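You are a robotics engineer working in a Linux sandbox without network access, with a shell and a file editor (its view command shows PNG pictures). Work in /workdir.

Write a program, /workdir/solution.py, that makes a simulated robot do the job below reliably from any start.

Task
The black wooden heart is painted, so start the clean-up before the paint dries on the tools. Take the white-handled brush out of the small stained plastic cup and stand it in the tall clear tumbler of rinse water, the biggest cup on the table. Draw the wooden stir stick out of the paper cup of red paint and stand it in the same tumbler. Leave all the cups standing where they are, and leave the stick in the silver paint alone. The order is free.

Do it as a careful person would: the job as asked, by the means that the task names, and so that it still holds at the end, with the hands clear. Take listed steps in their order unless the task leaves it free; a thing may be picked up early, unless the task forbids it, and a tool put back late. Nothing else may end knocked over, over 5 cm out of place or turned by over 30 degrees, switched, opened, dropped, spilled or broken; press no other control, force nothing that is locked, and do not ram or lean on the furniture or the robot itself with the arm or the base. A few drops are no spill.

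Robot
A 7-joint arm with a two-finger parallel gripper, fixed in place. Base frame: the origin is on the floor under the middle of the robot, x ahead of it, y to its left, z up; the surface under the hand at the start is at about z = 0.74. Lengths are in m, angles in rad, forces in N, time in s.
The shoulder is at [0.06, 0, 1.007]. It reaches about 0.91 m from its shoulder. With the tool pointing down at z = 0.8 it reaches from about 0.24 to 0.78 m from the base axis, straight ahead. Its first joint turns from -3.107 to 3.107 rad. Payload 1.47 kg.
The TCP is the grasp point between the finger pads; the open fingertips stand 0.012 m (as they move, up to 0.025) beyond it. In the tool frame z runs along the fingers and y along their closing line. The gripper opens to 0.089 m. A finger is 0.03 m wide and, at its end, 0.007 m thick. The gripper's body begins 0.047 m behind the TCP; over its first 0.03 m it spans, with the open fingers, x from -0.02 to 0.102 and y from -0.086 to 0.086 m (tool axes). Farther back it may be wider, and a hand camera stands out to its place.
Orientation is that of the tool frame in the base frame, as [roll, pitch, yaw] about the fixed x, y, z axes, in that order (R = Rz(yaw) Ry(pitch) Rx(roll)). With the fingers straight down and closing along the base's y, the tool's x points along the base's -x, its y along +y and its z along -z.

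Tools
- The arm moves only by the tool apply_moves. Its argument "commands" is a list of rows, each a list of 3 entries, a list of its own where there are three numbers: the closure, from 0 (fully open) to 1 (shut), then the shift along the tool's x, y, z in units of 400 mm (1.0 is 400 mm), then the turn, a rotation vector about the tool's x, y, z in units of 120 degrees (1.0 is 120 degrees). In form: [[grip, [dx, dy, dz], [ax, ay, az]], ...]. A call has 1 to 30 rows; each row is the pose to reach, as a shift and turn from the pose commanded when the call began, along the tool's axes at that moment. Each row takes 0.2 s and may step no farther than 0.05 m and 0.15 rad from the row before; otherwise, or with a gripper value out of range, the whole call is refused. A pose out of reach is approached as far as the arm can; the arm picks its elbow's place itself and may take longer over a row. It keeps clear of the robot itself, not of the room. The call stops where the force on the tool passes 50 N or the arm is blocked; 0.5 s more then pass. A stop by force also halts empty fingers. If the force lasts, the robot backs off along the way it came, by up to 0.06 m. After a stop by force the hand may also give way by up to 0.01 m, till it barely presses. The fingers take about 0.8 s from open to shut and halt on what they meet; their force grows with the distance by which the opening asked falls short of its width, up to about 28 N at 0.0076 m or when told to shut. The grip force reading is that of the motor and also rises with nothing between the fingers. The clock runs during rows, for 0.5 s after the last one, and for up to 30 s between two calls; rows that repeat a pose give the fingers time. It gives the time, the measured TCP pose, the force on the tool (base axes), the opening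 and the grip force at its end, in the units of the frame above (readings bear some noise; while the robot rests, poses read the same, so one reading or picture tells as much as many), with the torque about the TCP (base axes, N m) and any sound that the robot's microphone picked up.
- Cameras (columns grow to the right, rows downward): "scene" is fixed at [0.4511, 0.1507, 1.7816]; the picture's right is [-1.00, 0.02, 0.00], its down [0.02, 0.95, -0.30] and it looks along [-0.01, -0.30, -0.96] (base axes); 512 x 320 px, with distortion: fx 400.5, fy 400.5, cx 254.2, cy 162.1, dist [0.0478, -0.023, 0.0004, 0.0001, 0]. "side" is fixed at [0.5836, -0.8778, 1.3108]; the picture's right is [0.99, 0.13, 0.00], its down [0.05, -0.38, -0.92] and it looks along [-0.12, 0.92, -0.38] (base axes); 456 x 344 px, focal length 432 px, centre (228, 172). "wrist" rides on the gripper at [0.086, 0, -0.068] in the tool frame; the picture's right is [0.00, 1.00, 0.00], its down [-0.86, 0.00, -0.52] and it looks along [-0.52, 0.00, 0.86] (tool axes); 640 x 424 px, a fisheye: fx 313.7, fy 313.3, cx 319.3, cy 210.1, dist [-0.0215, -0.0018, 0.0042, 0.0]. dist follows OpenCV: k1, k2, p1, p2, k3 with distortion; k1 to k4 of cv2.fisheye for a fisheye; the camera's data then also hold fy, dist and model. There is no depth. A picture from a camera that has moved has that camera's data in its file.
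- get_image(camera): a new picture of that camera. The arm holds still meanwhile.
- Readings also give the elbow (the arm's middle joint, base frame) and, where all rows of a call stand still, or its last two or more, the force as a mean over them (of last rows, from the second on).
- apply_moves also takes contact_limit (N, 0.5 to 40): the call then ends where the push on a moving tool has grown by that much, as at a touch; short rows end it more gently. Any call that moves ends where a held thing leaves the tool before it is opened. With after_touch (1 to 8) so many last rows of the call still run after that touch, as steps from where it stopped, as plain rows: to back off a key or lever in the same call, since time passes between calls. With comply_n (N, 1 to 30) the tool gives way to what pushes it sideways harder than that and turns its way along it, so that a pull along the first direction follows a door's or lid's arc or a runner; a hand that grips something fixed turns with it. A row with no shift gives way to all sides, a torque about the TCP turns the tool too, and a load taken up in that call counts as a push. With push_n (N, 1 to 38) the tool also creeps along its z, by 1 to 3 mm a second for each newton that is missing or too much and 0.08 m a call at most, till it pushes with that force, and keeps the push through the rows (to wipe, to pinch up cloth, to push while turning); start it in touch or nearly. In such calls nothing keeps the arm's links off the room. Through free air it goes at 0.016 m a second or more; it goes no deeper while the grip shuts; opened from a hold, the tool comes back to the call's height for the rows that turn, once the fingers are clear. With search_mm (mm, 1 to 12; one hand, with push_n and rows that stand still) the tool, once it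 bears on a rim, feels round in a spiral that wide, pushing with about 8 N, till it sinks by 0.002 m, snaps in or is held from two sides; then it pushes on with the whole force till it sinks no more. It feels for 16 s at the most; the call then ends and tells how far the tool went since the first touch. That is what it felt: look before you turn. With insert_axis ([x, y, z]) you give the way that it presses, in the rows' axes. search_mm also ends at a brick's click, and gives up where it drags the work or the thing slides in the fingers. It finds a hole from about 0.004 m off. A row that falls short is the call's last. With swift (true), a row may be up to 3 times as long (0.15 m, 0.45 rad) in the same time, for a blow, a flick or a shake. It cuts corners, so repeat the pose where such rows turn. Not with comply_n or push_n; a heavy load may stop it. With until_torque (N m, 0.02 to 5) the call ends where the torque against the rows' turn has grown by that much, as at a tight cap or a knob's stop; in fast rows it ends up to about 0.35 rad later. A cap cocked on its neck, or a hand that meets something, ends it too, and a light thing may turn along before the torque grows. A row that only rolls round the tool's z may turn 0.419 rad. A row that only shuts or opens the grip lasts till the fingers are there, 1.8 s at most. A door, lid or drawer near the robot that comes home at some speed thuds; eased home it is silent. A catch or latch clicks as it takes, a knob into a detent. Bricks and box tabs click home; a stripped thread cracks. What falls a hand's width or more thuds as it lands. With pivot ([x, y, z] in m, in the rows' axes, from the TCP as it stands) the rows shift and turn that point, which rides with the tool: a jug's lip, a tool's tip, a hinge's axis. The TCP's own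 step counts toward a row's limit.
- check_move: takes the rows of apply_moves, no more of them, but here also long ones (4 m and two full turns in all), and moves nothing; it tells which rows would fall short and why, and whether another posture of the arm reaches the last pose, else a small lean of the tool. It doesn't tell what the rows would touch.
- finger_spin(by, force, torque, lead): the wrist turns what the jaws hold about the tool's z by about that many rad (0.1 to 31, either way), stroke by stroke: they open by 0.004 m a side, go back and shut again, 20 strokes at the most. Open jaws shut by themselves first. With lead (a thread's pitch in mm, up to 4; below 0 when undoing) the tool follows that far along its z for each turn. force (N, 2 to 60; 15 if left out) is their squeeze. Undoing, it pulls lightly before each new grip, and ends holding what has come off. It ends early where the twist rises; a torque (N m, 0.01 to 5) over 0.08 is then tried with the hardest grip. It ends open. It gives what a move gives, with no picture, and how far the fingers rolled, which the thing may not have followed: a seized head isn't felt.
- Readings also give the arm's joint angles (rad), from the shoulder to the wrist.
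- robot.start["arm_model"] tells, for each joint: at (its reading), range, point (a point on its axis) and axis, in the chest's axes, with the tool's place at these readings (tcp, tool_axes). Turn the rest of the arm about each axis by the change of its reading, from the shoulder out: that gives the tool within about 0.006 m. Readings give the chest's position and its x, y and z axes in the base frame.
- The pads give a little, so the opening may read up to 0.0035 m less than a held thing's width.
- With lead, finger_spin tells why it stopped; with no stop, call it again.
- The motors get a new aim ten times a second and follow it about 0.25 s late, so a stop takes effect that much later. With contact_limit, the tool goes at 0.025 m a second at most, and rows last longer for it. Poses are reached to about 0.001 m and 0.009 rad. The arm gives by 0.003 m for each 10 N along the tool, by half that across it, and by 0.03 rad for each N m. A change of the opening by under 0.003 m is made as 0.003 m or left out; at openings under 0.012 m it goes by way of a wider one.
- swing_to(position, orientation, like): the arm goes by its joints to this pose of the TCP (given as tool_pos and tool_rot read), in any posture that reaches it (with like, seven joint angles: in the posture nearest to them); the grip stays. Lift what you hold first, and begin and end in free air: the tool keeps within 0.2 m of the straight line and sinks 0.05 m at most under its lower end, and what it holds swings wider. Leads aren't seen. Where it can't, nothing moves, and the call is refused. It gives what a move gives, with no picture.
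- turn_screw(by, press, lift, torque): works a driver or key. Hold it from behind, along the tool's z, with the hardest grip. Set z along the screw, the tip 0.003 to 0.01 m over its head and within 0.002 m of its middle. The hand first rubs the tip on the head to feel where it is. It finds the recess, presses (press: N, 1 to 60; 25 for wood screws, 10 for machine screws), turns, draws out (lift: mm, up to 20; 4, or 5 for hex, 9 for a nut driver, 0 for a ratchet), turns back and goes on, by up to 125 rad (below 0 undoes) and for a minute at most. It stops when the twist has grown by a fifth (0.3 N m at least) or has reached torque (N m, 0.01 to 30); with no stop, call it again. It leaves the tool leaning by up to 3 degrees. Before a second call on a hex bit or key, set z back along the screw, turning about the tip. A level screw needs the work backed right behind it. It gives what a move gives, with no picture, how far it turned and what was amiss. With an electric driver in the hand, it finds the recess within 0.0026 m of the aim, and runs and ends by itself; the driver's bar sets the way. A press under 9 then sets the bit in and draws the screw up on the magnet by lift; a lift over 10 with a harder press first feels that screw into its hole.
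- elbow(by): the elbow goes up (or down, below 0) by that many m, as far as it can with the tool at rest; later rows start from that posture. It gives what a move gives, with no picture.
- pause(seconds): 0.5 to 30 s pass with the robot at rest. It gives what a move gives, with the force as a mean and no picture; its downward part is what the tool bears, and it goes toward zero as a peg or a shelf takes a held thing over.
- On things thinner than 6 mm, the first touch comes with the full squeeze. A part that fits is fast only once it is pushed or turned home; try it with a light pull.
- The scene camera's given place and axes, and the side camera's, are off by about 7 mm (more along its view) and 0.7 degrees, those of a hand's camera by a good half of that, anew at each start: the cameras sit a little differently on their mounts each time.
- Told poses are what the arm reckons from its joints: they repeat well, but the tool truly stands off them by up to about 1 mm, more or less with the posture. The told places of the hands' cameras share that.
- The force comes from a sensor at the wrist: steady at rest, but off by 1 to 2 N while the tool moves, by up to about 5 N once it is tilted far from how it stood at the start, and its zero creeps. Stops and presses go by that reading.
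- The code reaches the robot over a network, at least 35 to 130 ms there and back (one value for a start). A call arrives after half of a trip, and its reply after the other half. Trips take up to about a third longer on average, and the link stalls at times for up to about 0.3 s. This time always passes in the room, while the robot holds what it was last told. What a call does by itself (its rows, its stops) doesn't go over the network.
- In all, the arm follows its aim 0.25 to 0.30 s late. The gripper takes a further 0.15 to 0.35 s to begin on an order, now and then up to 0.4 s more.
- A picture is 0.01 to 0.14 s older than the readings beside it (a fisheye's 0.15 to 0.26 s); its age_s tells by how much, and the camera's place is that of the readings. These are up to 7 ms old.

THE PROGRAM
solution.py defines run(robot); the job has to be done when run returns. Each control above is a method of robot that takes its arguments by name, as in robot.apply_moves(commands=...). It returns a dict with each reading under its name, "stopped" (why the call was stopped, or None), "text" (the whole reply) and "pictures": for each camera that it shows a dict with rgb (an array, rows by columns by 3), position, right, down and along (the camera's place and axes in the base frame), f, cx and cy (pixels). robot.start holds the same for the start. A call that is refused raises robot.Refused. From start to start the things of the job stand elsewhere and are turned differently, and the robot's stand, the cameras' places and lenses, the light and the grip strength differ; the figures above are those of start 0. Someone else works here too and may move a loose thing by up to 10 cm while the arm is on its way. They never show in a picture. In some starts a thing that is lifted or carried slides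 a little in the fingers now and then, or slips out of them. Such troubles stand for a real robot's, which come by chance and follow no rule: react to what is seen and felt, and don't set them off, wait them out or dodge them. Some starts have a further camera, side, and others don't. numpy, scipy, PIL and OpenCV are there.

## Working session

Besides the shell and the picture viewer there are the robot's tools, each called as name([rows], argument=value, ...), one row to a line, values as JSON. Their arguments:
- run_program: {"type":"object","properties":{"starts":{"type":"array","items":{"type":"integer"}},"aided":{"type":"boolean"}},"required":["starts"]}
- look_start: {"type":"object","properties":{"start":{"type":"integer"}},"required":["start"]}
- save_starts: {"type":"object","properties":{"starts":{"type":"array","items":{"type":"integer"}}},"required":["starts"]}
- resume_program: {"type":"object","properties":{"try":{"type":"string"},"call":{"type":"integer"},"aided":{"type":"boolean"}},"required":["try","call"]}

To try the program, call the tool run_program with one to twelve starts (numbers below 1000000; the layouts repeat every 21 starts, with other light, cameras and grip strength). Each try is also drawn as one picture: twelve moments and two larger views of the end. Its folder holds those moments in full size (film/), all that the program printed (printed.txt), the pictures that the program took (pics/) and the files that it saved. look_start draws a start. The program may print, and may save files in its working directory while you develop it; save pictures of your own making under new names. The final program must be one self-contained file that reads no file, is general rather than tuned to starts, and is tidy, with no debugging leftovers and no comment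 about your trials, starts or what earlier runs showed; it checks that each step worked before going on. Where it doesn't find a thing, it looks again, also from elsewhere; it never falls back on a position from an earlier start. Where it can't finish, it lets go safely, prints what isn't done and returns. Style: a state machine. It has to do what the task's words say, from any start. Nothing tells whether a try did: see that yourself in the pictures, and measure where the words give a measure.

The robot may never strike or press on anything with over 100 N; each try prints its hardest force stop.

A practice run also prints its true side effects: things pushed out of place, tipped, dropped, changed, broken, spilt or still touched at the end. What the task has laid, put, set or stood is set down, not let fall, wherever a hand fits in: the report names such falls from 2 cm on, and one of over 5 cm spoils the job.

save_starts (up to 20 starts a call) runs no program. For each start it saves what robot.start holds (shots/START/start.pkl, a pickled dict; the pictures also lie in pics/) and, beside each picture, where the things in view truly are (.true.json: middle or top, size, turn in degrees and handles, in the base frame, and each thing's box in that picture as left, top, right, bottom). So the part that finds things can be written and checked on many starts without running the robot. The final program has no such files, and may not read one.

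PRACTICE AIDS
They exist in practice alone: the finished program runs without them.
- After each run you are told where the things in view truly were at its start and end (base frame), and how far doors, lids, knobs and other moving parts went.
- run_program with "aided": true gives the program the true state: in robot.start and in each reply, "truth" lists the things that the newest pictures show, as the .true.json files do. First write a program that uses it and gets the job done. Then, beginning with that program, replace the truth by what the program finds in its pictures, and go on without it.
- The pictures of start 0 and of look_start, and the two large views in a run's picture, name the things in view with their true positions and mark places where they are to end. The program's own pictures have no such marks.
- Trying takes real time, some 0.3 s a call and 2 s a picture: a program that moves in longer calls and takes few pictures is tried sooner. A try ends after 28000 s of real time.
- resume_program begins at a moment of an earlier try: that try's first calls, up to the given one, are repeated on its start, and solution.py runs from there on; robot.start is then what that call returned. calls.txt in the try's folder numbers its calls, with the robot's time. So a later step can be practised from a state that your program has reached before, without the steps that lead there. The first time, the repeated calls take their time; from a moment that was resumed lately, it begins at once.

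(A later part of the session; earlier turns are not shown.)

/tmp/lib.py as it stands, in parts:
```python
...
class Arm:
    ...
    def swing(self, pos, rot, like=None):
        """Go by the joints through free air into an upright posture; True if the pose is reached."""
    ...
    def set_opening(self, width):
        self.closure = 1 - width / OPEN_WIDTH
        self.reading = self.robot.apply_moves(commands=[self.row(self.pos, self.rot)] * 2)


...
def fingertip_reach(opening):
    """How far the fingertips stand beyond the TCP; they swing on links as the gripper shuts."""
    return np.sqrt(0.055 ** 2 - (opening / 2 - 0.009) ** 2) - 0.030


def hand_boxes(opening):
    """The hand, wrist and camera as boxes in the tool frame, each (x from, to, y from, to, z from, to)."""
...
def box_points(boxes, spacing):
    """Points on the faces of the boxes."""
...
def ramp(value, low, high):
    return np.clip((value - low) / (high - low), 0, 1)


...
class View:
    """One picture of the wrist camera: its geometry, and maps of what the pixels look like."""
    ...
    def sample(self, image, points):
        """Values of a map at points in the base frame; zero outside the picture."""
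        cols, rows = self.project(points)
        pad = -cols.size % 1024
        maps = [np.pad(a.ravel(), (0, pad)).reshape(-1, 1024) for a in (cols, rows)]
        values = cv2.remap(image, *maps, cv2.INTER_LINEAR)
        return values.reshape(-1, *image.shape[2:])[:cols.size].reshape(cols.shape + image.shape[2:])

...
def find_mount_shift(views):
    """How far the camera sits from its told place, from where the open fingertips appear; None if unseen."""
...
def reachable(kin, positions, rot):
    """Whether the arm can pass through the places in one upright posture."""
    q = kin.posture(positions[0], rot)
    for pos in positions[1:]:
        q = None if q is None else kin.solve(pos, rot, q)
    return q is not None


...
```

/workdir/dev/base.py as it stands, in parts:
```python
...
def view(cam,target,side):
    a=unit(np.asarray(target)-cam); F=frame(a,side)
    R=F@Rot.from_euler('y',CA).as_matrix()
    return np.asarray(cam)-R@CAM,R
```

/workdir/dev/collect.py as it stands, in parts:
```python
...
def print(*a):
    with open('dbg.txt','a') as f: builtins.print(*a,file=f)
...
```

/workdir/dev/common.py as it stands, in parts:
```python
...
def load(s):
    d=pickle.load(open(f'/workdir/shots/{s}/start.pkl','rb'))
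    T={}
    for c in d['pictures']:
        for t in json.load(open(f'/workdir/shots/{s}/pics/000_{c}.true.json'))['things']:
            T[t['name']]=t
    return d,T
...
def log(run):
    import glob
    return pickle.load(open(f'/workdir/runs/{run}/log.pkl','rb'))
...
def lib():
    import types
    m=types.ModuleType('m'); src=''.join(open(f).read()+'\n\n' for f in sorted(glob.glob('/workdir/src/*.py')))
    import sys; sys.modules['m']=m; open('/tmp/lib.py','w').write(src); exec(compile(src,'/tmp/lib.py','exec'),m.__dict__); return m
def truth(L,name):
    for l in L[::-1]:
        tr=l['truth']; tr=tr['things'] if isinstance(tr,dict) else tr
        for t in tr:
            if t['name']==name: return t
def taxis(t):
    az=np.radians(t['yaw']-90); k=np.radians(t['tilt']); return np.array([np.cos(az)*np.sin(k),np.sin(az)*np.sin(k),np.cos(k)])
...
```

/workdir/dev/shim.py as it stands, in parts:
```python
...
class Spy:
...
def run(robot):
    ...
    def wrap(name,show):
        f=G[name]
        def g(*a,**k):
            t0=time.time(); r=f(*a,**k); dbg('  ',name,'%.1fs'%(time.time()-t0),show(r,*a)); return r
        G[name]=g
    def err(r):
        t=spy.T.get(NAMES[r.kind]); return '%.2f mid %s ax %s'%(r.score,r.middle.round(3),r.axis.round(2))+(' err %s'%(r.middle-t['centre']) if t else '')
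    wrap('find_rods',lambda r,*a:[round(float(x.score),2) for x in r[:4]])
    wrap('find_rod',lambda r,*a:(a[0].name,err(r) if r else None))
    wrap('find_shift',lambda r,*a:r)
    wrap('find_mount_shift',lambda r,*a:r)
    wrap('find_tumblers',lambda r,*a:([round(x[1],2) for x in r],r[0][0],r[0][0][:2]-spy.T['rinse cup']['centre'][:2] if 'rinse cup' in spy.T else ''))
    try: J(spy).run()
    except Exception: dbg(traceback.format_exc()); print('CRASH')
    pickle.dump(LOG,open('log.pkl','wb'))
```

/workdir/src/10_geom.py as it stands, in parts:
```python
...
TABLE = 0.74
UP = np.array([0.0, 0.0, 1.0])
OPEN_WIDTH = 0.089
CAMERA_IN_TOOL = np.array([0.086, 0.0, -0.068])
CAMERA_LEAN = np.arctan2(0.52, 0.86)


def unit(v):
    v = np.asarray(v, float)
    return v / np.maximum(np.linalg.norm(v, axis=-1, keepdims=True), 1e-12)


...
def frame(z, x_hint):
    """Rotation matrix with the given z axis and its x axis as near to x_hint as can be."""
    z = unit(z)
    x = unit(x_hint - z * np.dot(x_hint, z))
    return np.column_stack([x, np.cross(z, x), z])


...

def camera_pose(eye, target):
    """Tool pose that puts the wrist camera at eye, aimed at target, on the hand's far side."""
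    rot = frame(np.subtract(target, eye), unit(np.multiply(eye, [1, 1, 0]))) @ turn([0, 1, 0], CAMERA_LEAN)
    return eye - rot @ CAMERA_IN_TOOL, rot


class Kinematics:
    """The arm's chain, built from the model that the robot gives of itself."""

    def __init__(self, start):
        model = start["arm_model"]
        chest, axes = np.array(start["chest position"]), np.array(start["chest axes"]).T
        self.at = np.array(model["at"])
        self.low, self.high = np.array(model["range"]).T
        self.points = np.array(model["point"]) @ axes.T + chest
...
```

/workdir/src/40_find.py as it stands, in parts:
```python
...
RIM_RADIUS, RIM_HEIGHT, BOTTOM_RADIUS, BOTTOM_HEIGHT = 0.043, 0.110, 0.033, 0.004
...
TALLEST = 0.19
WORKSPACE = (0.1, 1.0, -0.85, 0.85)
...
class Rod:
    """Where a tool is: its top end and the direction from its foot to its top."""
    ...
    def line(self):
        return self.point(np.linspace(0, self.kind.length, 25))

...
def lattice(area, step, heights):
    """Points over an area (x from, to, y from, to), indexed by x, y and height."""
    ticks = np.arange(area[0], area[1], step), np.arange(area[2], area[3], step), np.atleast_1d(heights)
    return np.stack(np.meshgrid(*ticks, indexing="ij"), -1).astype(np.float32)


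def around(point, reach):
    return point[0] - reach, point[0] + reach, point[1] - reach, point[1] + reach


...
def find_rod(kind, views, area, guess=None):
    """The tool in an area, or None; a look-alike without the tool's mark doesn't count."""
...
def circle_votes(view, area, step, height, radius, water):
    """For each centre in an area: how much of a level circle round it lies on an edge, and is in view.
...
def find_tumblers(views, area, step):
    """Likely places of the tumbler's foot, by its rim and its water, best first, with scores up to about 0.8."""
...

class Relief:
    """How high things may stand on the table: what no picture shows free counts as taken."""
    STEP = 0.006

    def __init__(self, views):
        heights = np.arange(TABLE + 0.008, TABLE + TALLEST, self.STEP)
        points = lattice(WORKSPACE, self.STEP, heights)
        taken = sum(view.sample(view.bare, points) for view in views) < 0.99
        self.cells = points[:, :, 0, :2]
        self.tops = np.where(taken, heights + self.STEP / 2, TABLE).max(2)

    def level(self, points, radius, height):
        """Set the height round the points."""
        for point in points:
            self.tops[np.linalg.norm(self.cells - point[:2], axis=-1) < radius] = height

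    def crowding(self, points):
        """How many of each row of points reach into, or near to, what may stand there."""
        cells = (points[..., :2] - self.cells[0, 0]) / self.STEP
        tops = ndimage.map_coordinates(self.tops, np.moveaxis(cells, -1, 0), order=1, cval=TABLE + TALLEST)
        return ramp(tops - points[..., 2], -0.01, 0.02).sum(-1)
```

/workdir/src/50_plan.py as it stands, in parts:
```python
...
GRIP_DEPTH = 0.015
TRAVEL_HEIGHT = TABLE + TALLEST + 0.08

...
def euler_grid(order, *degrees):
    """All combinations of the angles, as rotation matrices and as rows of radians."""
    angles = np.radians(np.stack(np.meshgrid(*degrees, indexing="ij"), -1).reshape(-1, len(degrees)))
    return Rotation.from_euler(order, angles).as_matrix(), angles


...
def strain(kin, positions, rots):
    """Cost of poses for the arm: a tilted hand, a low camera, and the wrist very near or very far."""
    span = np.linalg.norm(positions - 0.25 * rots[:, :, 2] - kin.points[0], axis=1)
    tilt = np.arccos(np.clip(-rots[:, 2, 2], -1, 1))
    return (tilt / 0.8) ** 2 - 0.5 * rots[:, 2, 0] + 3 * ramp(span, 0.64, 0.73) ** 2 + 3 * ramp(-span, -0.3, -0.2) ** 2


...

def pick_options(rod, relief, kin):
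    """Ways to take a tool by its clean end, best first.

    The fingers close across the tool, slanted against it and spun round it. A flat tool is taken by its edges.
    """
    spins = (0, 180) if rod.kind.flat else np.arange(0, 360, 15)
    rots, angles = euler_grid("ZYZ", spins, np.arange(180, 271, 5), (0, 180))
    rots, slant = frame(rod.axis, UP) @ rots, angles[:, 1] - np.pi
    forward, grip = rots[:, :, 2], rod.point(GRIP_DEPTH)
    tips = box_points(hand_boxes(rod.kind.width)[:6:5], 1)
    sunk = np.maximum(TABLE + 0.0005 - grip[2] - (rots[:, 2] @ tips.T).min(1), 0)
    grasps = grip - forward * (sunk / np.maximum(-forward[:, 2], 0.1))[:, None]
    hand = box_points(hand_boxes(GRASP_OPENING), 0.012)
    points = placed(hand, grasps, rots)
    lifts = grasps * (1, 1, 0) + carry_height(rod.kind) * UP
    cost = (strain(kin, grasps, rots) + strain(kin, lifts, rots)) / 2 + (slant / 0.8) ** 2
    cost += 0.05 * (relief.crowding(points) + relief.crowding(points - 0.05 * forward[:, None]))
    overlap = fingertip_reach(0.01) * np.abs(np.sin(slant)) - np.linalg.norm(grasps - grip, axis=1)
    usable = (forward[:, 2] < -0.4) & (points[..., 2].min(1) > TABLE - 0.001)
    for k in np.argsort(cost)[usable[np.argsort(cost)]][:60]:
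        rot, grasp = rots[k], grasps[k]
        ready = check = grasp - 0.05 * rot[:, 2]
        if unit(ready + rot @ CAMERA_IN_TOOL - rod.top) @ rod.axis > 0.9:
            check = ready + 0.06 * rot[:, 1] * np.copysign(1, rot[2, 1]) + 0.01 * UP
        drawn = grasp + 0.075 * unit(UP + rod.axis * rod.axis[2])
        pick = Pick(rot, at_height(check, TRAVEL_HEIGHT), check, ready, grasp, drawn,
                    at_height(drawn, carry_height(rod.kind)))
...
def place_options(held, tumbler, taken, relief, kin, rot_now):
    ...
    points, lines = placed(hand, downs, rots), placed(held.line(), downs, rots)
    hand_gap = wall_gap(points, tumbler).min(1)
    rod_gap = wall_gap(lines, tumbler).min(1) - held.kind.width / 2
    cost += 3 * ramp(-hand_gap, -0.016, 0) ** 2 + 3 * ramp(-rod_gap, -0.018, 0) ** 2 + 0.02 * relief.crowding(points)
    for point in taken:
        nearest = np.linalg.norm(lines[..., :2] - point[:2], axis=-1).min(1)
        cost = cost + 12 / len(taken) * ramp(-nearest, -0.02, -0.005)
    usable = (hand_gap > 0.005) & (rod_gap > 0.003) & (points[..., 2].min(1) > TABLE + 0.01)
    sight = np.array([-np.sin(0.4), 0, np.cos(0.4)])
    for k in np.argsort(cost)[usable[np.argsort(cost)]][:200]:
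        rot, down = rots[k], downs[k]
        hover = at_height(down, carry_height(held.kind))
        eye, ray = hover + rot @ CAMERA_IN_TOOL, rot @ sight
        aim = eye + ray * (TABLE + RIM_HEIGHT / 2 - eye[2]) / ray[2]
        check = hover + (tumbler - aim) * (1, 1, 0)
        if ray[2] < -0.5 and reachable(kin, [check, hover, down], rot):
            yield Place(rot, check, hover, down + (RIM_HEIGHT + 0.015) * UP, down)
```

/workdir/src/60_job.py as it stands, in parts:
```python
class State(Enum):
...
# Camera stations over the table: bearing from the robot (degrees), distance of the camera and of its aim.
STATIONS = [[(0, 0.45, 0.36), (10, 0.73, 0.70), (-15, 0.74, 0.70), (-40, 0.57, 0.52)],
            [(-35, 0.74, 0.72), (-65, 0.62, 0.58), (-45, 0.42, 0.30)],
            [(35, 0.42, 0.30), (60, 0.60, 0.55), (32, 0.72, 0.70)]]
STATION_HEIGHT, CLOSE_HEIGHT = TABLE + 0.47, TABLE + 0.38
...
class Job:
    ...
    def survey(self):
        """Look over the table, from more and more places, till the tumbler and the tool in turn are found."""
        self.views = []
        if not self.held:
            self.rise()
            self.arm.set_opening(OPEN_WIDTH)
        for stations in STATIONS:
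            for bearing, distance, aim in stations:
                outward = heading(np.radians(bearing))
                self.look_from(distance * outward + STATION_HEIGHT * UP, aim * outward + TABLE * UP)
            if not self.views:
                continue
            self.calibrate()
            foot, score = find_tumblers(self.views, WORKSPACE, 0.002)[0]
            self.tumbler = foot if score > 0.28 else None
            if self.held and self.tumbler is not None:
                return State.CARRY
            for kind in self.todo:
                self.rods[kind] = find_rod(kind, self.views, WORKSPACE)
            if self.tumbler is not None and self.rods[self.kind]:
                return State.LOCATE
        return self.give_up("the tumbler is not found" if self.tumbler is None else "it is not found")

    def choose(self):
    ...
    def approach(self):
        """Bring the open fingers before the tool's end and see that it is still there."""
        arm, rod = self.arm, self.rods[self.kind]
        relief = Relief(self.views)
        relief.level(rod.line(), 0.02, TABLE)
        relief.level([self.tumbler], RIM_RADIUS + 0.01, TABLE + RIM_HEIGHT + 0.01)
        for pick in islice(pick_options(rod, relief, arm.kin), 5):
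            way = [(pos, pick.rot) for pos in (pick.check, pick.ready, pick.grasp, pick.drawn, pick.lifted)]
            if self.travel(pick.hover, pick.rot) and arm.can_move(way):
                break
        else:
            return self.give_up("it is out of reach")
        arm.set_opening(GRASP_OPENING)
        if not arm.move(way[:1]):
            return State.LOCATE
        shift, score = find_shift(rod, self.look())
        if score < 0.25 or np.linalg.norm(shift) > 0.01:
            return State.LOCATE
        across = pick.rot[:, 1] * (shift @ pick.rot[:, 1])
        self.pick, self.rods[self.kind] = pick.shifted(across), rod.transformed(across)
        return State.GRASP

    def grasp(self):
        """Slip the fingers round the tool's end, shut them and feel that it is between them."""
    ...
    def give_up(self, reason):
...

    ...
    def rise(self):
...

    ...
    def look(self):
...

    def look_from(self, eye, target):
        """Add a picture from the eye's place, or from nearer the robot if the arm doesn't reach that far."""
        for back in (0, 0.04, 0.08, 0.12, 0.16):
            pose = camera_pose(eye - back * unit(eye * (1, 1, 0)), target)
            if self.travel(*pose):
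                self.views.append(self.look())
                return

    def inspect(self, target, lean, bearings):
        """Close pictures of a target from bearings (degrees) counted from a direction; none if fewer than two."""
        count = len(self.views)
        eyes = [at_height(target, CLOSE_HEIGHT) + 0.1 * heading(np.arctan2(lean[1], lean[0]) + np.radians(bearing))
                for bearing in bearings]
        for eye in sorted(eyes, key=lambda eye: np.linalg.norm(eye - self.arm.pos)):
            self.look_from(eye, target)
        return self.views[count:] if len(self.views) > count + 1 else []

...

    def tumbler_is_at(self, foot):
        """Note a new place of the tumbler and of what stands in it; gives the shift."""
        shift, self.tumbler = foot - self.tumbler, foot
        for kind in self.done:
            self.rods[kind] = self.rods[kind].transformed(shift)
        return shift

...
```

View /workdir/v/a.png

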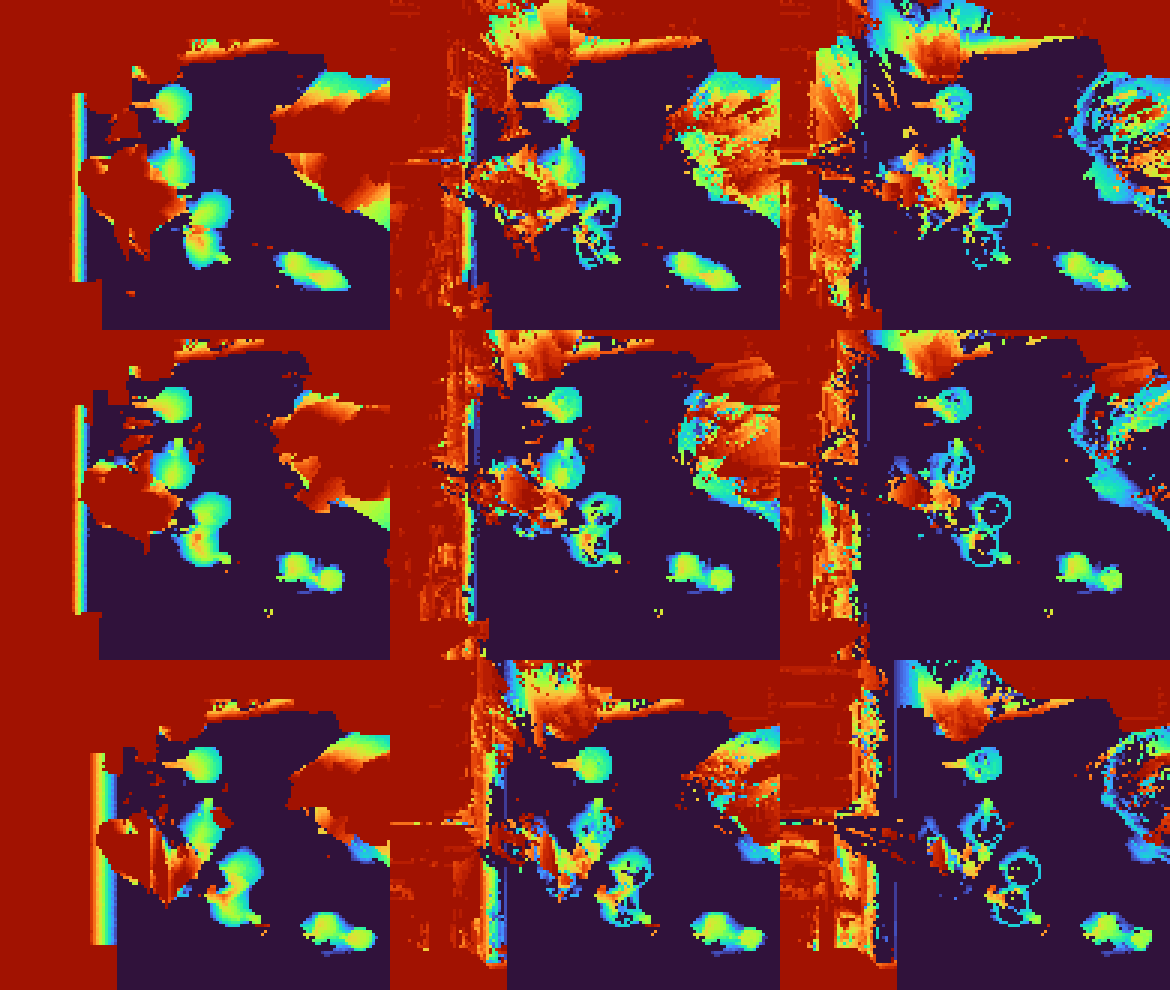

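```bash
cd /workdir && python3 - <<'EOF'
p='src/10_geom.py'; s=open(p).read()
a=s.index('def camera_pose'); b=s.index('class Kinematics')
s=s[:a]+s[b:]
s=s.replace("CAMERA_LEAN = np.arctan2(0.52, 0.86)\n","")
open(p,'w').write(s)

p='src/40_find.py'; s=open(p).read()
s=s[:s.index('class Relief:')]
s+='''class Clutter:
    """How likely each place round a point is taken by something, or lies under something.

    A place is free if any picture shows the bare table through it, and likely free if its colour differs
    from picture to picture.
    """
    STEP = 0.006

    def __init__(self, views, centre):
        self.cells = lattice(around(centre, 0.3), self.STEP, np.arange(TABLE + 0.008, TABLE + TALLEST, self.STEP))
        hidden = sum(view.sample(view.bare, self.cells) for view in views) < 0.99
        values = np.array([view.sample(np.dstack([*view.colours, view.seen]), self.cells[hidden]) for view in views])
        colours, seen = values[..., :3] * (0.6, 1, 1), values[..., 3:]
        weights = seen / (seen.sum(0) + 1e-3)
        spread = (np.abs(colours - (colours * weights).sum(0)) * weights).sum(0).max(1)
        self.risk = np.zeros(hidden.shape)
        self.risk[hidden] = 1 - 0.92 * ramp(spread, 0.08, 0.22)
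        self.risk = np.maximum.accumulate(self.risk[:, :, ::-1], axis=2)[:, :, ::-1]

    def set(self, points, radius, height):
        """Take the table round the points as known to be filled up to a height, and no higher."""
        for point in points:
            near = np.linalg.norm(self.cells[:, :, 0, :2] - point[:2], axis=-1) < radius
            self.risk[near] = self.cells[0, 0, :, 2] < height

    def crowding(self, points):
        """The risk of each row of points, summed."""
        cells = np.moveaxis((points - self.cells[0, 0, 0]) / self.STEP, -1, 0)
        return ndimage.map_coordinates(ndimage.gaussian_filter(self.risk, 1), cells, order=1).sum(-1)
'''
s=s.replace('''class Clutter:''','''def rim_offset(view, tumbler):
    """How far from the tumbler's known place its rim shows best in a close picture."""
    area = around(tumbler, 0.1)
    votes, count = circle_votes(view, area, 0.001, RIM_HEIGHT, RIM_RADIUS, False)
    distance = np.linalg.norm(lattice(area, 0.001, TABLE)[:, :, 0] - tumbler, axis=-1)
    score = votes / np.maximum(count, 0.4)
    return score[distance < 0.007].max(), score[distance > 0.012].max(), distance.flat[score.argmax()]


class Clutter:''')
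open(p,'w').write(s)

p='src/50_plan.py'; s=open(p).read()
s=s.replace("relief","clutter")
s=s.replace("ramp(-span, -0.3, -0.2)","ramp(-span, -0.3, -0.21)")
s=s.replace('''TRAVEL_HEIGHT =''','''SIGHT = 0.38  # what is looked at lies this far off the fingers' direction, in the clear part of the picture
TRAVEL_HEIGHT =''')
s=s.replace('''def pick_options(''','''def look_options(eye, target, kin):
    """Tool poses that put the camera at the eye, aimed at the target, best first; then some nearer the robot."""
    outward = unit(eye * (1, 1, 0))
    for back in (0, 0.04, 0.08, 0.12, 0.16):
        place = eye - back * outward
        rots, angles = euler_grid("ZY", np.arange(-120, 121, 30), np.degrees(SIGHT))
        rots = frame(target - place, outward) @ rots
        positions = place - rots @ CAMERA_IN_TOOL
        for k in np.argsort(strain(kin, positions, rots) + 0.3 * angles[:, 0] ** 2)[:4]:
            yield positions[k], rots[k]


def pick_options(''')
s=s.replace("    overlap = fingertip_reach(0.01) * np.abs(np.sin(slant)) - np.linalg.norm(grasps - grip, axis=1)\n","")
s=s.replace('''    sight = np.array([-np.sin(0.4), 0, np.cos(0.4)])
    for k in np.argsort(cost)[usable[np.argsort(cost)]][:200]:
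''','''    cost = np.where(usable, cost, np.inf)
    best = cost.reshape(-1, len(offsets)).argmin(1) + np.arange(0, len(cost), len(offsets))
    for k in sorted(best[usable[best]], key=cost.__getitem__):
''').replace("rot @ sight","rot @ (-np.sin(SIGHT), 0, np.cos(SIGHT))")
s=s.replace("0.05 * (clutter","0.1 * (clutter").replace("0.02 * clutter","0.03 * clutter")
open(p,'w').write(s)

p='src/60_job.py'; s=open(p).read()
s=s.replace('''        relief = Relief(self.views)
        relief.level(rod.line(), 0.02, TABLE)
        relief.level([self.tumbler], RIM_RADIUS + 0.01, TABLE + RIM_HEIGHT + 0.01)
''','''        clutter = Clutter(self.views, rod.top)
        clutter.set(rod.line(), 0.02, TABLE)
        clutter.set([self.tumbler], RIM_RADIUS + 0.01, TABLE + RIM_HEIGHT + 0.01)
''').replace('''        relief = Relief(self.views)
        relief.level([self.tumbler], RIM_RADIUS + 0.03, TABLE)
''','''        clutter = Clutter(self.views, self.tumbler)
        clutter.set([self.tumbler], RIM_RADIUS + 0.03, TABLE)
''').replace("relief","clutter")
s=s.replace('''[[(0, 0.45, 0.36), (10, 0.73, 0.70), (-15, 0.74, 0.70), (-40, 0.57, 0.52)],
            [(-35, 0.74, 0.72), (-65, 0.62, 0.58), (-45, 0.42, 0.30)],
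            [(35, 0.42, 0.30), (60, 0.60, 0.55), (32, 0.72, 0.70)]]''','''[[(0, 0.42, 0.42), (10, 0.73, 0.77), (-15, 0.74, 0.77), (-40, 0.54, 0.57)],
            [(-35, 0.74, 0.80), (-65, 0.62, 0.66), (-45, 0.40, 0.36)],
            [(35, 0.40, 0.36), (60, 0.60, 0.63), (32, 0.72, 0.78)]]''')
s=s.replace('''        if not self.held:
            self.rise()
            self.arm.set_opening(OPEN_WIDTH)
        for stations''','''        for stations''')
s=s.replace('''            foot, score = find_tumblers(self.views, WORKSPACE, 0.002)[0]
            self.tumbler = foot if score > 0.28 else None
            if self.held and self.tumbler is not None:
                return State.CARRY
            for kind in self.todo:
                self.rods[kind] = find_rod(kind, self.views, WORKSPACE)
            if self.tumbler is not None and self.rods[self.kind]:
                return State.LOCATE
        return self.give_up("the tumbler is not found" if self.tumbler is None else "it is not found")
''','''            if not self.held:
                self.rods.update({kind: find_rod(kind, self.views, WORKSPACE) for kind in self.todo})
            if self.rods[self.kind] and self.find_tumbler():
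                return State.CARRY if self.held else State.LOCATE
        return self.give_up("the tumbler is not found" if self.rods.get(self.kind) else "it is not found")
''')
a=s.index('    def look_from'); b=s.index('    def inspect')
s=s[:a]+'''    def look_from(self, eye, target):
        """Add a picture from the eye's place, or from as near to it as the arm gets."""
        self.rise()
        if not self.held and self.arm.width < OPEN_WIDTH - 0.005:
            self.arm.set_opening(OPEN_WIDTH)
        if any(self.arm.swing(*pose) for pose in look_options(eye, target, self.arm.kin)):
            self.views.append(self.look())

'''+s[b:]
s=s.replace('''    def tumbler_is_at(self, foot):
        """Note a new place of the tumbler and of what stands in it; gives the shift."""
        shift, self.tumbler = foot - self.tumbler, foot
''','''    def find_tumbler(self):
        """Find the tumbler in the pictures so far, with a closer look where they leave doubt."""
        for foot, score in find_tumblers(self.views, WORKSPACE, 0.002):
            if 0.2 < score < 0.45:
                views = self.inspect(foot + RIM_HEIGHT / 2 * UP, foot, (50, -50))
                foot, score = find_tumblers(views, around(foot, 0.1), 0.001)[0] if views else (foot, 0)
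            if score > 0.42:
                self.tumbler_is_at(foot)
                return True
        return False

    def tumbler_is_at(self, foot):
        """Note a new place of the tumbler and of what stands in it; gives the shift."""
        shift = np.zeros(3) if self.tumbler is None else foot - self.tumbler
        self.tumbler = foot
''')
s=s.replace('''        self.look()
        return True''','''        rim_offset(self.look(), self.tumbler)
        return True''')
open(p,'w').write(s)
p='dev/shim.py'; s=open(p).read()
s=s.replace("    wrap('find_shift'","    wrap('rim_offset',lambda r,*a:np.array(r))\n    wrap('find_shift'")
open(p,'w').write(s)
EOF
cat > dev/e.py <<'EOF'
from common import *
import time
m=lib()
def true_gap(pts,L,skip):
    out=[]
    for n,r in (('red paint tube',0.024),('texture paste tube',0.028),('alcohol bottle',0.045),('pearl paint bottle',0.018),('gold paint cup',0.028),('silver paint cup',0.028),('silver stir stick',0.045),('red paint cup',0.028),('stained cup',0.026)):
        t=truth(L,n)
        if not t: continue
        c=np.array(t['centre']); top=t['foot_top_z'][1]+(0.012 if 'pearl' in n else 0)
        out.append((np.hypot(np.maximum(np.linalg.norm(pts[:,:2]-c[:2],axis=1)-r,0),np.maximum(pts[:,2]-top,0)).min().round(3),n))
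    return sorted(out)[:2]
if __name__=='__main__':
  for run,n in [('007_start4',9),('007_start2',6)]+[('006_start%d'%s,k) for s in (2,17,4,9,11,14,16,20) for k in (6,10)]:
    L=log(run); s=int(run.split('t')[-1]); kin=m.Kinematics(load(s)[0])
    V=[m.View(l,*l['tool'],l['grip']) for l in L]
    sh=m.find_mount_shift(V[:4])
    V=[m.View(l,*l['tool'],l['grip'],sh) for l in L[:n]]
    T=np.array(truth(L,'rinse cup')['centre']);T[2]=0.74; taken=[]
    for k,nm in ((m.STICK,'red stir stick'),(m.BRUSH,'art brush')):
        t=truth(L[:4],nm); u=taxis(t); rod=m.Rod(k,t['centre']+u*k.length/2,u)
        t0=time.time(); R=m.Clutter(V,rod.top); R.set(rod.line(),0.02,0.74); p=next(m.pick_options(rod,R,kin)); t1=time.time()
        hand=m.box_points(m.hand_boxes(0.036),0.006)@p.rot.T
        g=true_gap(np.vstack([hand+x for x in (p.check,p.ready,p.grasp,p.drawn)]),L,0)
        if k is m.BRUSH or n!=10: print(run[2:],n,k.name[:5],p.grasp.round(2)[:2],'z',p.rot[:,2].round(2),'x',p.rot[:,0].round(2),round(np.degrees(np.arccos(-p.rot[:,2]@u))),[(float(a),b[:9]) for a,b in g],'%.1f'%(t1-t0))
EOF
cd dev && python3 e.py
```

```text
7_start4 9 stir  [ 0.57 -0.18] z [ 0.04  0.1  -0.99] x [0.34 0.93 0.1 ] 30 [(0.007, 'red paint'), (0.019, 'red paint')] 0.4
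7_start4 9 brush [ 0.82 -0.03] z [ 0.48 -0.33 -0.81] x [0.84 0.43 0.32] 30 [(0.005, 'texture p'), (0.015, 'alcohol b')] 0.5
7_start2 6 stir  [ 0.62 -0.18] z [ 0.15  0.41 -0.9 ] x [0.31 0.84 0.44] 10 [(0.01, 'red paint'), (0.023, 'gold pain')] 0.2
7_start2 6 brush [ 0.87 -0.03] z [ 0.62 -0.25 -0.75] x [0.75 0.48 0.46] 40 [(0.0, 'texture p'), (0.013, 'alcohol b')] 0.5
6_start2 6 stir  [ 0.62 -0.18] z [ 0.04  0.1  -0.99] x [0.34 0.93 0.1 ] 30 [(0.006, 'red paint'), (0.019, 'red paint')] 0.2
6_start2 6 brush [ 0.87 -0.03] z [ 0.61 -0.06 -0.79] x [0.62 0.65 0.44] 45 [(0.0, 'texture p'), (0.011, 'alcohol b')] 0.4
6_start2 10 brush [ 0.87 -0.03] z [ 0.62 -0.25 -0.75] x [0.75 0.48 0.46] 40 [(0.0, 'texture p'), (0.013, 'alcohol b')] 0.5
6_start17 6 stir  [ 0.57 -0.23] z [-0.02 -0.07 -1.  ] x [-0.34 -0.94  0.07] 40 [(0.006, 'red paint'), (0.025, 'gold pain')] 0.2
6_start17 6 brush [ 0.82 -0.08] z [ 0.48 -0.33 -0.81] x [0.84 0.43 0.32] 30 [(0.005, 'texture p'), (0.015, 'alcohol b')] 0.3
6_start17 10 brush [ 0.82 -0.08] z [ 0.48 -0.33 -0.81] x [0.84 0.43 0.32] 30 [(0.005, 'texture p'), (0.015, 'alcohol b')] 0.4
6_start4 6 stir  [ 0.57 -0.18] z [ 0.04  0.1  -0.99] x [0.34 0.93 0.1 ] 30 [(0.006, 'red paint'), (0.019, 'red paint')] 0.2
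6_start4 6 brush [ 0.82 -0.03] z [ 0.43 -0.22 -0.88] x [0.76 0.61 0.22] 30 [(0.012, 'alcohol b'), (0.019, 'texture p')] 0.3
6_start4 10 brush [ 0.82 -0.03] z [ 0.48 -0.33 -0.81] x [0.84 0.43 0.32] 30 [(0.005, 'texture p'), (0.015, 'alcohol b')] 0.4
6_start9 6 stir  [ 0.57 -0.13] z [-0.05 -0.15 -0.99] x [-0.34 -0.93  0.16] 45 [(0.007, 'red paint'), (0.025, 'gold pain')] 0.2
6_start9 6 brush [0.82 0.02] z [ 0.43 -0.22 -0.88] x [0.76 0.61 0.22] 30 [(0.012, 'alcohol b'), (0.019, 'texture p')] 0.3
6_start9 10 brush [0.82 0.02] z [ 0.49 -0.17 -0.85] x [0.72 0.63 0.29] 35 [(0.012, 'alcohol b'), (0.012, 'texture p')] 0.4
6_start11 6 stir  [ 0.57 -0.13] z [-0.02 -0.07 -1.  ] x [-0.34 -0.94  0.07] 40 [(0.006, 'red paint'), (0.025, 'gold pain')] 0.2
6_start11 6 brush [0.82 0.02] z [ 0.49 -0.17 -0.85] x [0.72 0.63 0.29] 35 [(0.012, 'alcohol b'), (0.012, 'texture p')] 0.3
6_start11 10 brush [0.82 0.02] z [ 0.49 -0.17 -0.85] x [0.72 0.63 0.29] 35 [(0.012, 'alcohol b'), (0.012, 'texture p')] 0.4
6_start14 6 stir  [ 0.62 -0.18] z [ 0.07  0.18 -0.98] x [0.34 0.92 0.19] 25 [(0.008, 'red paint'), (0.023, 'gold pain')] 0.2
6_start14 6 brush [ 0.87 -0.03] z [ 0.61 -0.06 -0.79] x [0.62 0.65 0.44] 45 [(0.0, 'texture p'), (0.011, 'alcohol b')] 0.3
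6_start14 10 brush [ 0.87 -0.03] z [ 0.62 -0.25 -0.75] x [0.75 0.48 0.46] 40 [(0.0, 'texture p'), (0.013, 'alcohol b')] 0.4
6_start16 6 stir  [ 0.57 -0.23] z [-0.02 -0.07 -1.  ] x [-0.34 -0.94  0.07] 40 [(0.006, 'red paint'), (0.025, 'gold pain')] 0.2
6_start16 6 brush [ 0.82 -0.08] z [ 0.48 -0.33 -0.81] x [0.84 0.43 0.32] 30 [(0.005, 'texture p'), (0.015, 'alcohol b')] 0.3
6_start16 10 brush [ 0.82 -0.08] z [ 0.48 -0.33 -0.81] x [0.84 0.43 0.32] 30 [(0.005, 'texture p'), (0.015, 'alcohol b')] 0.4
6_start20 6 stir  [ 0.57 -0.13] z [-0.02 -0.07 -1.  ] x [-0.34 -0.94  0.07] 40 [(0.006, 'red paint'), (0.025, 'gold pain')] 0.2
6_start20 6 brush [0.82 0.02] z [ 0.49 -0.17 -0.85] x [0.72 0.63 0.29] 35 [(0.012, 'alcohol b'), (0.012, 'texture p')] 0.3
6_start20 10 brush [0.82 0.02] z [ 0.49 -0.17 -0.85] x [0.72 0.63 0.29] 35 [(0.012, 'alcohol b'), (0.012, 'texture p')] 0.4
```

```bash
cd /workdir/dev && cat > f.py <<'EOF'
from common import *
m=lib()
def gaps(pts,L):
    out={}
    for n,r in (('red paint tube',0.024),('texture paste tube',0.028),('alcohol bottle',0.045),('pearl paint bottle',0.018),('gold paint cup',0.028),('silver paint cup',0.028),('red paint cup',0.028),('stained cup',0.026)):
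        t=truth(L,n); c=np.array(t['centre']); top=t['foot_top_z'][1]+(0.012 if 'pearl' in n else 0)
        if 'tube' in n or 'alcohol' in n:
            a=np.radians(t['yaw']); d=(pts[:,:2]-c[:2])@np.array([[np.cos(a),-np.sin(a)],[np.sin(a),np.cos(a)]])
            hy=t['size'][1]/2*(np.clip((top-pts[:,2])/0.12,0.08,1) if 'tube' in n else 1)
            h=np.hypot(np.maximum(abs(d[:,0])-t['size'][0]/2,0),np.maximum(abs(d[:,1])-hy,0))
        else: h=np.maximum(np.linalg.norm(pts[:,:2]-c[:2],axis=1)-r,0)
        g=np.hypot(h,np.maximum(pts[:,2]-top,0)); out[n]=(g.min(),g.argmin())
    return out
if __name__=='__main__':
  L=log('006_start2'); kin=m.Kinematics(load(2)[0])
  for n in ('red paint tube','texture paste tube','alcohol bottle','alcohol bottle cap','stained cup'): print(n,{k:v for k,v in truth(L,n).items() if k!='box'})
  H=m.box_points(m.hand_boxes(0.036),0.006)
  for k,nm,spins in ((m.STICK,'red stir stick',(0,)),(m.BRUSH,'art brush',np.arange(0,360,15))):
    t=truth(L[:4],nm); u=taxis(t); rod=m.Rod(k,t['centre']+u*k.length/2,u)
    for spin in spins:
      for sl in range(0,56,10):
        for fl in (0,180):
            rot=m.frame(u,m.UP)@m.euler_grid('ZYZ',spin,180+sl,fl)[0][0]; G=rod.point(0.015)
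            if k is m.BRUSH and not m.reachable(kin,[G-[.05,0,0],G*[1,1,0]+[-.05,0.02,1.075]],rot): continue
            far=m.reachable(kin,[G,G*[1,1,0]+[0,0.02,1.075]],rot)
            g=gaps(H@rot.T+G,L); b=sorted(g.items(),key=lambda x:x[1][0])[:2]
            if k is m.STICK or (fl==180 and sl<50): print(k.name[:5],spin,sl,fl,'far' if far else '   ',rot[:,2].round(2),round(rot[2,0],2),[(n[:7]+n[-3:],int(v[0]*1000),(H[v[1]]*1000).astype(int).tolist()) for n,v in b])
EOF
python3 f.py
```

```text
red paint tube {'name': 'red paint tube', 'centre': [0.673, -0.04, 0.83], 'size': [0.045, 0.037, 0.157], 'yaw': 173.0, 'tilt': 180, 'foot_top_z': [0.752, 0.909]}
texture paste tube {'name': 'texture paste tube', 'centre': [0.73, -0.011, 0.837], 'size': [0.055, 0.039, 0.157], 'yaw': 169.0, 'tilt': 180, 'foot_top_z': [0.759, 0.916]}
alcohol bottle {'name': 'alcohol bottle', 'centre': [0.963, -0.06, 0.823], 'size': [0.076, 0.051, 0.166], 'yaw': -77.0, 'tilt': 0, 'foot_top_z': [0.74, 0.906]}
alcohol bottle cap {'name': 'alcohol bottle cap', 'centre': [0.963, -0.06, 0.902], 'size': [0.029, 0.029, 0.015], 'yaw': -77.0, 'tilt': 0, 'foot_top_z': [0.894, 0.909]}
stained cup {'name': 'stained cup', 'centre': [0.872, -0.092, 0.771], 'size': [0.052, 0.052, 0.061], 'yaw': -21.0, 'tilt': 0, 'foot_top_z': [0.74, 0.801]}
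stir  0 0 0 far [ 0.2   0.55 -0.81] -0.59 [('pearl ptle', 0, [76, -20, -73]), ('red paicup', 9, [5, -18, 24])]
stir  0 0 180 far [ 0.2   0.55 -0.81] 0.59 [('red paicup', 9, [-4, 18, 24]), ('gold pacup', 24, [10, 24, 24])]
stir  0 10 0 far [ 0.15  0.41 -0.9 ] -0.44 [('pearl ptle', 0, [87, -20, -57]), ('red paicup', 9, [-4, -18, 24])]
stir  0 10 180 far [ 0.15  0.41 -0.9 ] 0.44 [('red paicup', 9, [5, 18, 24]), ('gold pacup', 23, [15, 24, 24])]
stir  0 20 0 far [ 0.09  0.26 -0.96] -0.28 [('pearl ptle', 0, [110, -20, -47]), ('red paicup', 8, [-9, -18, 24])]
stir  0 20 180 far [ 0.09  0.26 -0.96] 0.28 [('red paicup', 8, [10, 18, 24]), ('gold pacup', 22, [15, 24, 24])]
stir  0 30 0 far [ 0.04  0.1  -0.99] -0.1 [('red paicup', 6, [-15, -18, 24]), ('pearl ptle', 20, [110, -20, -47])]
stir  0 30 180 far [ 0.04  0.1  -0.99] 0.1 [('red paicup', 6, [15, 18, 24]), ('gold pacup', 23, [15, 24, 24])]
stir  0 40 0 far [-0.02 -0.07 -1.  ] 0.07 [('red paicup', 5, [-15, -18, 24]), ('gold pacup', 24, [-15, -24, 24])]
stir  0 40 180 far [-0.02 -0.07 -1.  ] -0.07 [('red paicup', 5, [15, 18, 24]), ('red paiube', 22, [110, -14, -47])]
stir  0 50 0 far [-0.08 -0.23 -0.97] 0.24 [('red paicup', 8, [-15, -18, 24]), ('gold pacup', 25, [-16, -30, 12])]
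stir  0 50 180 far [-0.08 -0.23 -0.97] -0.24 [('red paicup', 8, [15, 18, 24]), ('red paiube', 10, [110, -14, -95])]
brush 225 40 180     [ 0.44 -0.78 -0.44] -0.83 [('textureube', 16, [20, -71, -88]), ('alcoholtle', 21, [-16, 30, 12])]
brush 240 30 180     [ 0.42 -0.66 -0.62] -0.65 [('textureube', 0, [110, -20, -47]), ('alcoholtle', 23, [-15, 24, 24])]
brush 240 40 180 far [ 0.55 -0.67 -0.5 ] -0.75 [('textureube', 0, [104, -20, -63]), ('alcoholtle', 21, [-15, 24, 24])]
brush 255 30 180     [ 0.47 -0.55 -0.69] -0.55 [('textureube', 0, [93, -20, -79]), ('alcoholtle', 26, [-15, 24, 24])]
brush 255 40 180 far [ 0.61 -0.54 -0.58] -0.66 [('textureube', 0, [76, -20, -95]), ('alcoholtle', 24, [-15, 24, 24])]
brush 270 40 180     [ 0.64 -0.39 -0.66] -0.56 [('textureube', 0, [76, 2, -95]), ('alcoholtle', 30, [-15, 18, 24])]
brush 285 40 180 far [ 0.62 -0.25 -0.75] -0.46 [('textureube', 7, [65, 20, -95]), ('alcoholtle', 29, [-15, -24, 24])]
brush 300 30 180     [ 0.43 -0.22 -0.87] -0.22 [('textureube', 26, [40, 49, -100]), ('alcoholtle', 27, [-15, -24, 24])]
brush 300 40 180     [ 0.55 -0.11 -0.82] -0.37 [('textureube', 8, [40, 49, -105]), ('alcoholtle', 24, [-15, -24, 24])]
brush 315 40 180     [ 0.45  0.   -0.89] -0.29 [('textureube', 16, [20, 71, -94]), ('alcoholtle', 21, [-15, -24, 24])]
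```

```bash
cd /workdir/dev && sed -i 's/if k is m.STICK or (fl==180 and sl<50)/if k is m.BRUSH and rot[2,0]>0/; s/range(0,56,10)/range(25,56,5)/' f.py && python3 f.py | grep brush
```

```text
brush 210 45 0     [ 0.34 -0.89 -0.31] 0.92 [('alcoholtle', 22, [16, -30, 12]), ('textureube', 24, [-20, 71, -64])]
brush 210 50 0     [ 0.37 -0.9  -0.22] 0.94 [('alcoholtle', 22, [16, -30, 12]), ('textureube', 22, [-20, 71, -64])]
brush 210 55 0     [ 0.39 -0.91 -0.14] 0.96 [('textureube', 20, [-20, 71, -70]), ('alcoholtle', 21, [16, -30, 12])]
brush 225 35 0     [ 0.39 -0.77 -0.51] 0.79 [('textureube', 21, [-20, 71, -82]), ('alcoholtle', 21, [16, -30, 12])]
brush 225 40 0     [ 0.44 -0.78 -0.44] 0.83 [('textureube', 16, [-20, 71, -88]), ('alcoholtle', 21, [16, -30, 12])]
brush 225 45 0     [ 0.49 -0.8  -0.36] 0.86 [('textureube', 14, [-20, 71, -88]), ('alcoholtle', 21, [16, -30, 12])]
brush 225 50 0 far [ 0.53 -0.8  -0.29] 0.89 [('textureube', 10, [-20, 71, -88]), ('alcoholtle', 21, [15, -24, 24])]
brush 225 55 0 far [ 0.57 -0.8  -0.21] 0.91 [('textureube', 7, [-20, 71, -88]), ('alcoholtle', 20, [15, -24, 24])]
brush 240 30 0     [ 0.42 -0.66 -0.62] 0.65 [('alcoholtle', 23, [15, -24, 24]), ('textureube', 23, [-40, 55, -100])]
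brush 240 35 0     [ 0.49 -0.67 -0.57] 0.7 [('textureube', 15, [-40, 55, -100]), ('alcoholtle', 22, [15, -24, 24])]
brush 240 40 0 far [ 0.55 -0.67 -0.5 ] 0.75 [('textureube', 9, [-40, 55, -100]), ('alcoholtle', 21, [15, -24, 24])]
brush 240 45 0 far [ 0.6  -0.67 -0.44] 0.79 [('textureube', 5, [-40, 55, -100]), ('alcoholtle', 20, [15, -24, 24])]
brush 240 50 0 far [ 0.65 -0.66 -0.37] 0.82 [('textureube', 0, [-40, 55, -100]), ('alcoholtle', 20, [15, -24, 24])]
brush 240 55 0 far [ 0.7  -0.65 -0.29] 0.85 [('textureube', 0, [-40, 49, -100]), ('alcoholtle', 19, [15, -24, 24])]
brush 255 25 0     [ 0.4  -0.55 -0.73] 0.48 [('textureube', 18, [-65, 30, -100]), ('alcoholtle', 27, [15, -24, 24])]
brush 255 30 0     [ 0.47 -0.55 -0.69] 0.55 [('textureube', 9, [-65, 30, -100]), ('alcoholtle', 26, [15, -24, 24])]
brush 255 35 0     [ 0.54 -0.55 -0.64] 0.6 [('textureube', 4, [-65, 30, -100]), ('alcoholtle', 25, [15, -24, 24])]
brush 255 40 0 far [ 0.61 -0.54 -0.58] 0.66 [('textureube', 0, [-65, 30, -100]), ('alcoholtle', 24, [15, -24, 24])]
brush 255 45 0 far [ 0.67 -0.52 -0.52] 0.7 [('textureube', 0, [-65, 24, -105]), ('alcoholtle', 24, [15, -24, 24])]
brush 255 50 0 far [ 0.73 -0.51 -0.46] 0.75 [('textureube', 0, [-40, 37, -117]), ('alcoholtle', 23, [15, -24, 24])]
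brush 255 55 0 far [ 0.78 -0.48 -0.39] 0.78 [('textureube', 0, [-40, 26, -111]), ('red paiube', 22, [-75, 75, -200])]
brush 270 25 0     [ 0.41 -0.46 -0.78] 0.37 [('textureube', 20, [-65, 8, -100]), ('alcoholtle', 33, [15, -18, 24])]
brush 270 30 0     [ 0.49 -0.44 -0.75] 0.43 [('textureube', 10, [-65, 8, -100]), ('alcoholtle', 31, [15, -18, 24])]
brush 270 35 0 far [ 0.57 -0.42 -0.71] 0.5 [('textureube', 2, [-65, 8, -105]), ('alcoholtle', 30, [15, -18, 24])]
brush 270 40 0 far [ 0.64 -0.39 -0.66] 0.56 [('textureube', 0, [-65, 2, -105]), ('alcoholtle', 30, [15, -18, 24])]
brush 270 45 0 far [ 0.7  -0.37 -0.61] 0.61 [('textureube', 0, [-65, -8, -100]), ('alcoholtle', 29, [15, -18, 24])]
brush 270 50 0 far [ 0.76 -0.33 -0.56] 0.66 [('textureube', 0, [-65, -13, -111]), ('red paiube', 28, [-65, 30, -145])]
brush 270 55 0 far [ 0.81 -0.3  -0.5 ] 0.71 [('textureube', 0, [-40, 2, -140]), ('red paiube', 20, [-65, 30, -145])]
brush 285 25 0     [ 0.4  -0.37 -0.84] 0.25 [('textureube', 19, [-65, -24, -100]), ('alcoholtle', 33, [15, 24, 24])]
brush 285 30 0     [ 0.48 -0.33 -0.81] 0.32 [('textureube', 9, [-65, -24, -100]), ('alcoholtle', 32, [15, 24, 24])]
brush 285 35 0     [ 0.55 -0.29 -0.78] 0.39 [('textureube', 1, [-65, -24, -105]), ('alcoholtle', 31, [15, 24, 24])]
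brush 285 40 0 far [ 0.62 -0.25 -0.75] 0.46 [('textureube', 0, [-65, -30, -105]), ('alcoholtle', 29, [15, 24, 24])]
brush 285 45 0 far [ 0.68 -0.21 -0.7 ] 0.52 [('textureube', 0, [-60, -30, -128]), ('alcoholtle', 28, [15, 24, 24])]
brush 285 50 0 far [ 0.74 -0.16 -0.66] 0.58 [('textureube', 0, [-50, -30, -133]), ('alcoholtle', 28, [15, 24, 24])]
brush 285 55 0 far [ 0.79 -0.12 -0.6 ] 0.64 [('textureube', 0, [-40, -31, -140]), ('red paiube', 22, [-65, -19, -145])]
brush 300 30 0     [ 0.43 -0.22 -0.88] 0.22 [('textureube', 20, [-65, -30, -100]), ('alcoholtle', 27, [15, 24, 24])]
brush 300 35 0     [ 0.49 -0.17 -0.85] 0.29 [('textureube', 17, [-40, -49, -100]), ('alcoholtle', 25, [15, 24, 24])]
brush 300 40 0     [ 0.55 -0.11 -0.82] 0.37 [('textureube', 8, [-40, -49, -105]), ('alcoholtle', 24, [15, 24, 24])]
brush 300 45 0 far [ 0.61 -0.06 -0.79] 0.44 [('textureube', 1, [-40, -55, -111]), ('alcoholtle', 23, [15, 24, 24])]
brush 300 50 0 far [ 0.66 -0.   -0.75] 0.5 [('textureube', 0, [-34, -55, -111]), ('alcoholtle', 23, [15, 24, 24])]
brush 300 55 0 far [ 0.71  0.06 -0.7 ] 0.57 [('textureube', 0, [-28, -55, -105]), ('alcoholtle', 22, [15, 24, 24])]
brush 315 35 0     [ 0.4  -0.07 -0.91] 0.21 [('alcoholtle', 22, [15, 24, 24]), ('textureube', 23, [-40, -55, -100])]
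brush 315 40 0     [ 0.45  0.   -0.89] 0.29 [('textureube', 16, [-20, -71, -94]), ('alcoholtle', 21, [15, 24, 24])]
brush 315 45 0     [ 0.5   0.07 -0.86] 0.36 [('textureube', 8, [-20, -71, -94]), ('alcoholtle', 21, [15, 24, 24])]
brush 315 50 0     [ 0.54  0.14 -0.83] 0.44 [('textureube', 3, [-20, -71, -100]), ('alcoholtle', 20, [15, 24, 24])]
brush 315 55 0 far [ 0.58  0.2  -0.79] 0.51 [('textureube', 3, [-14, -71, -100]), ('alcoholtle', 19, [15, 24, 24])]
brush 330 55 0     [ 0.42  0.32 -0.85] 0.46 [('alcoholtle', 21, [15, 24, 24]), ('textureube', 23, [2, -71, -82])]
```

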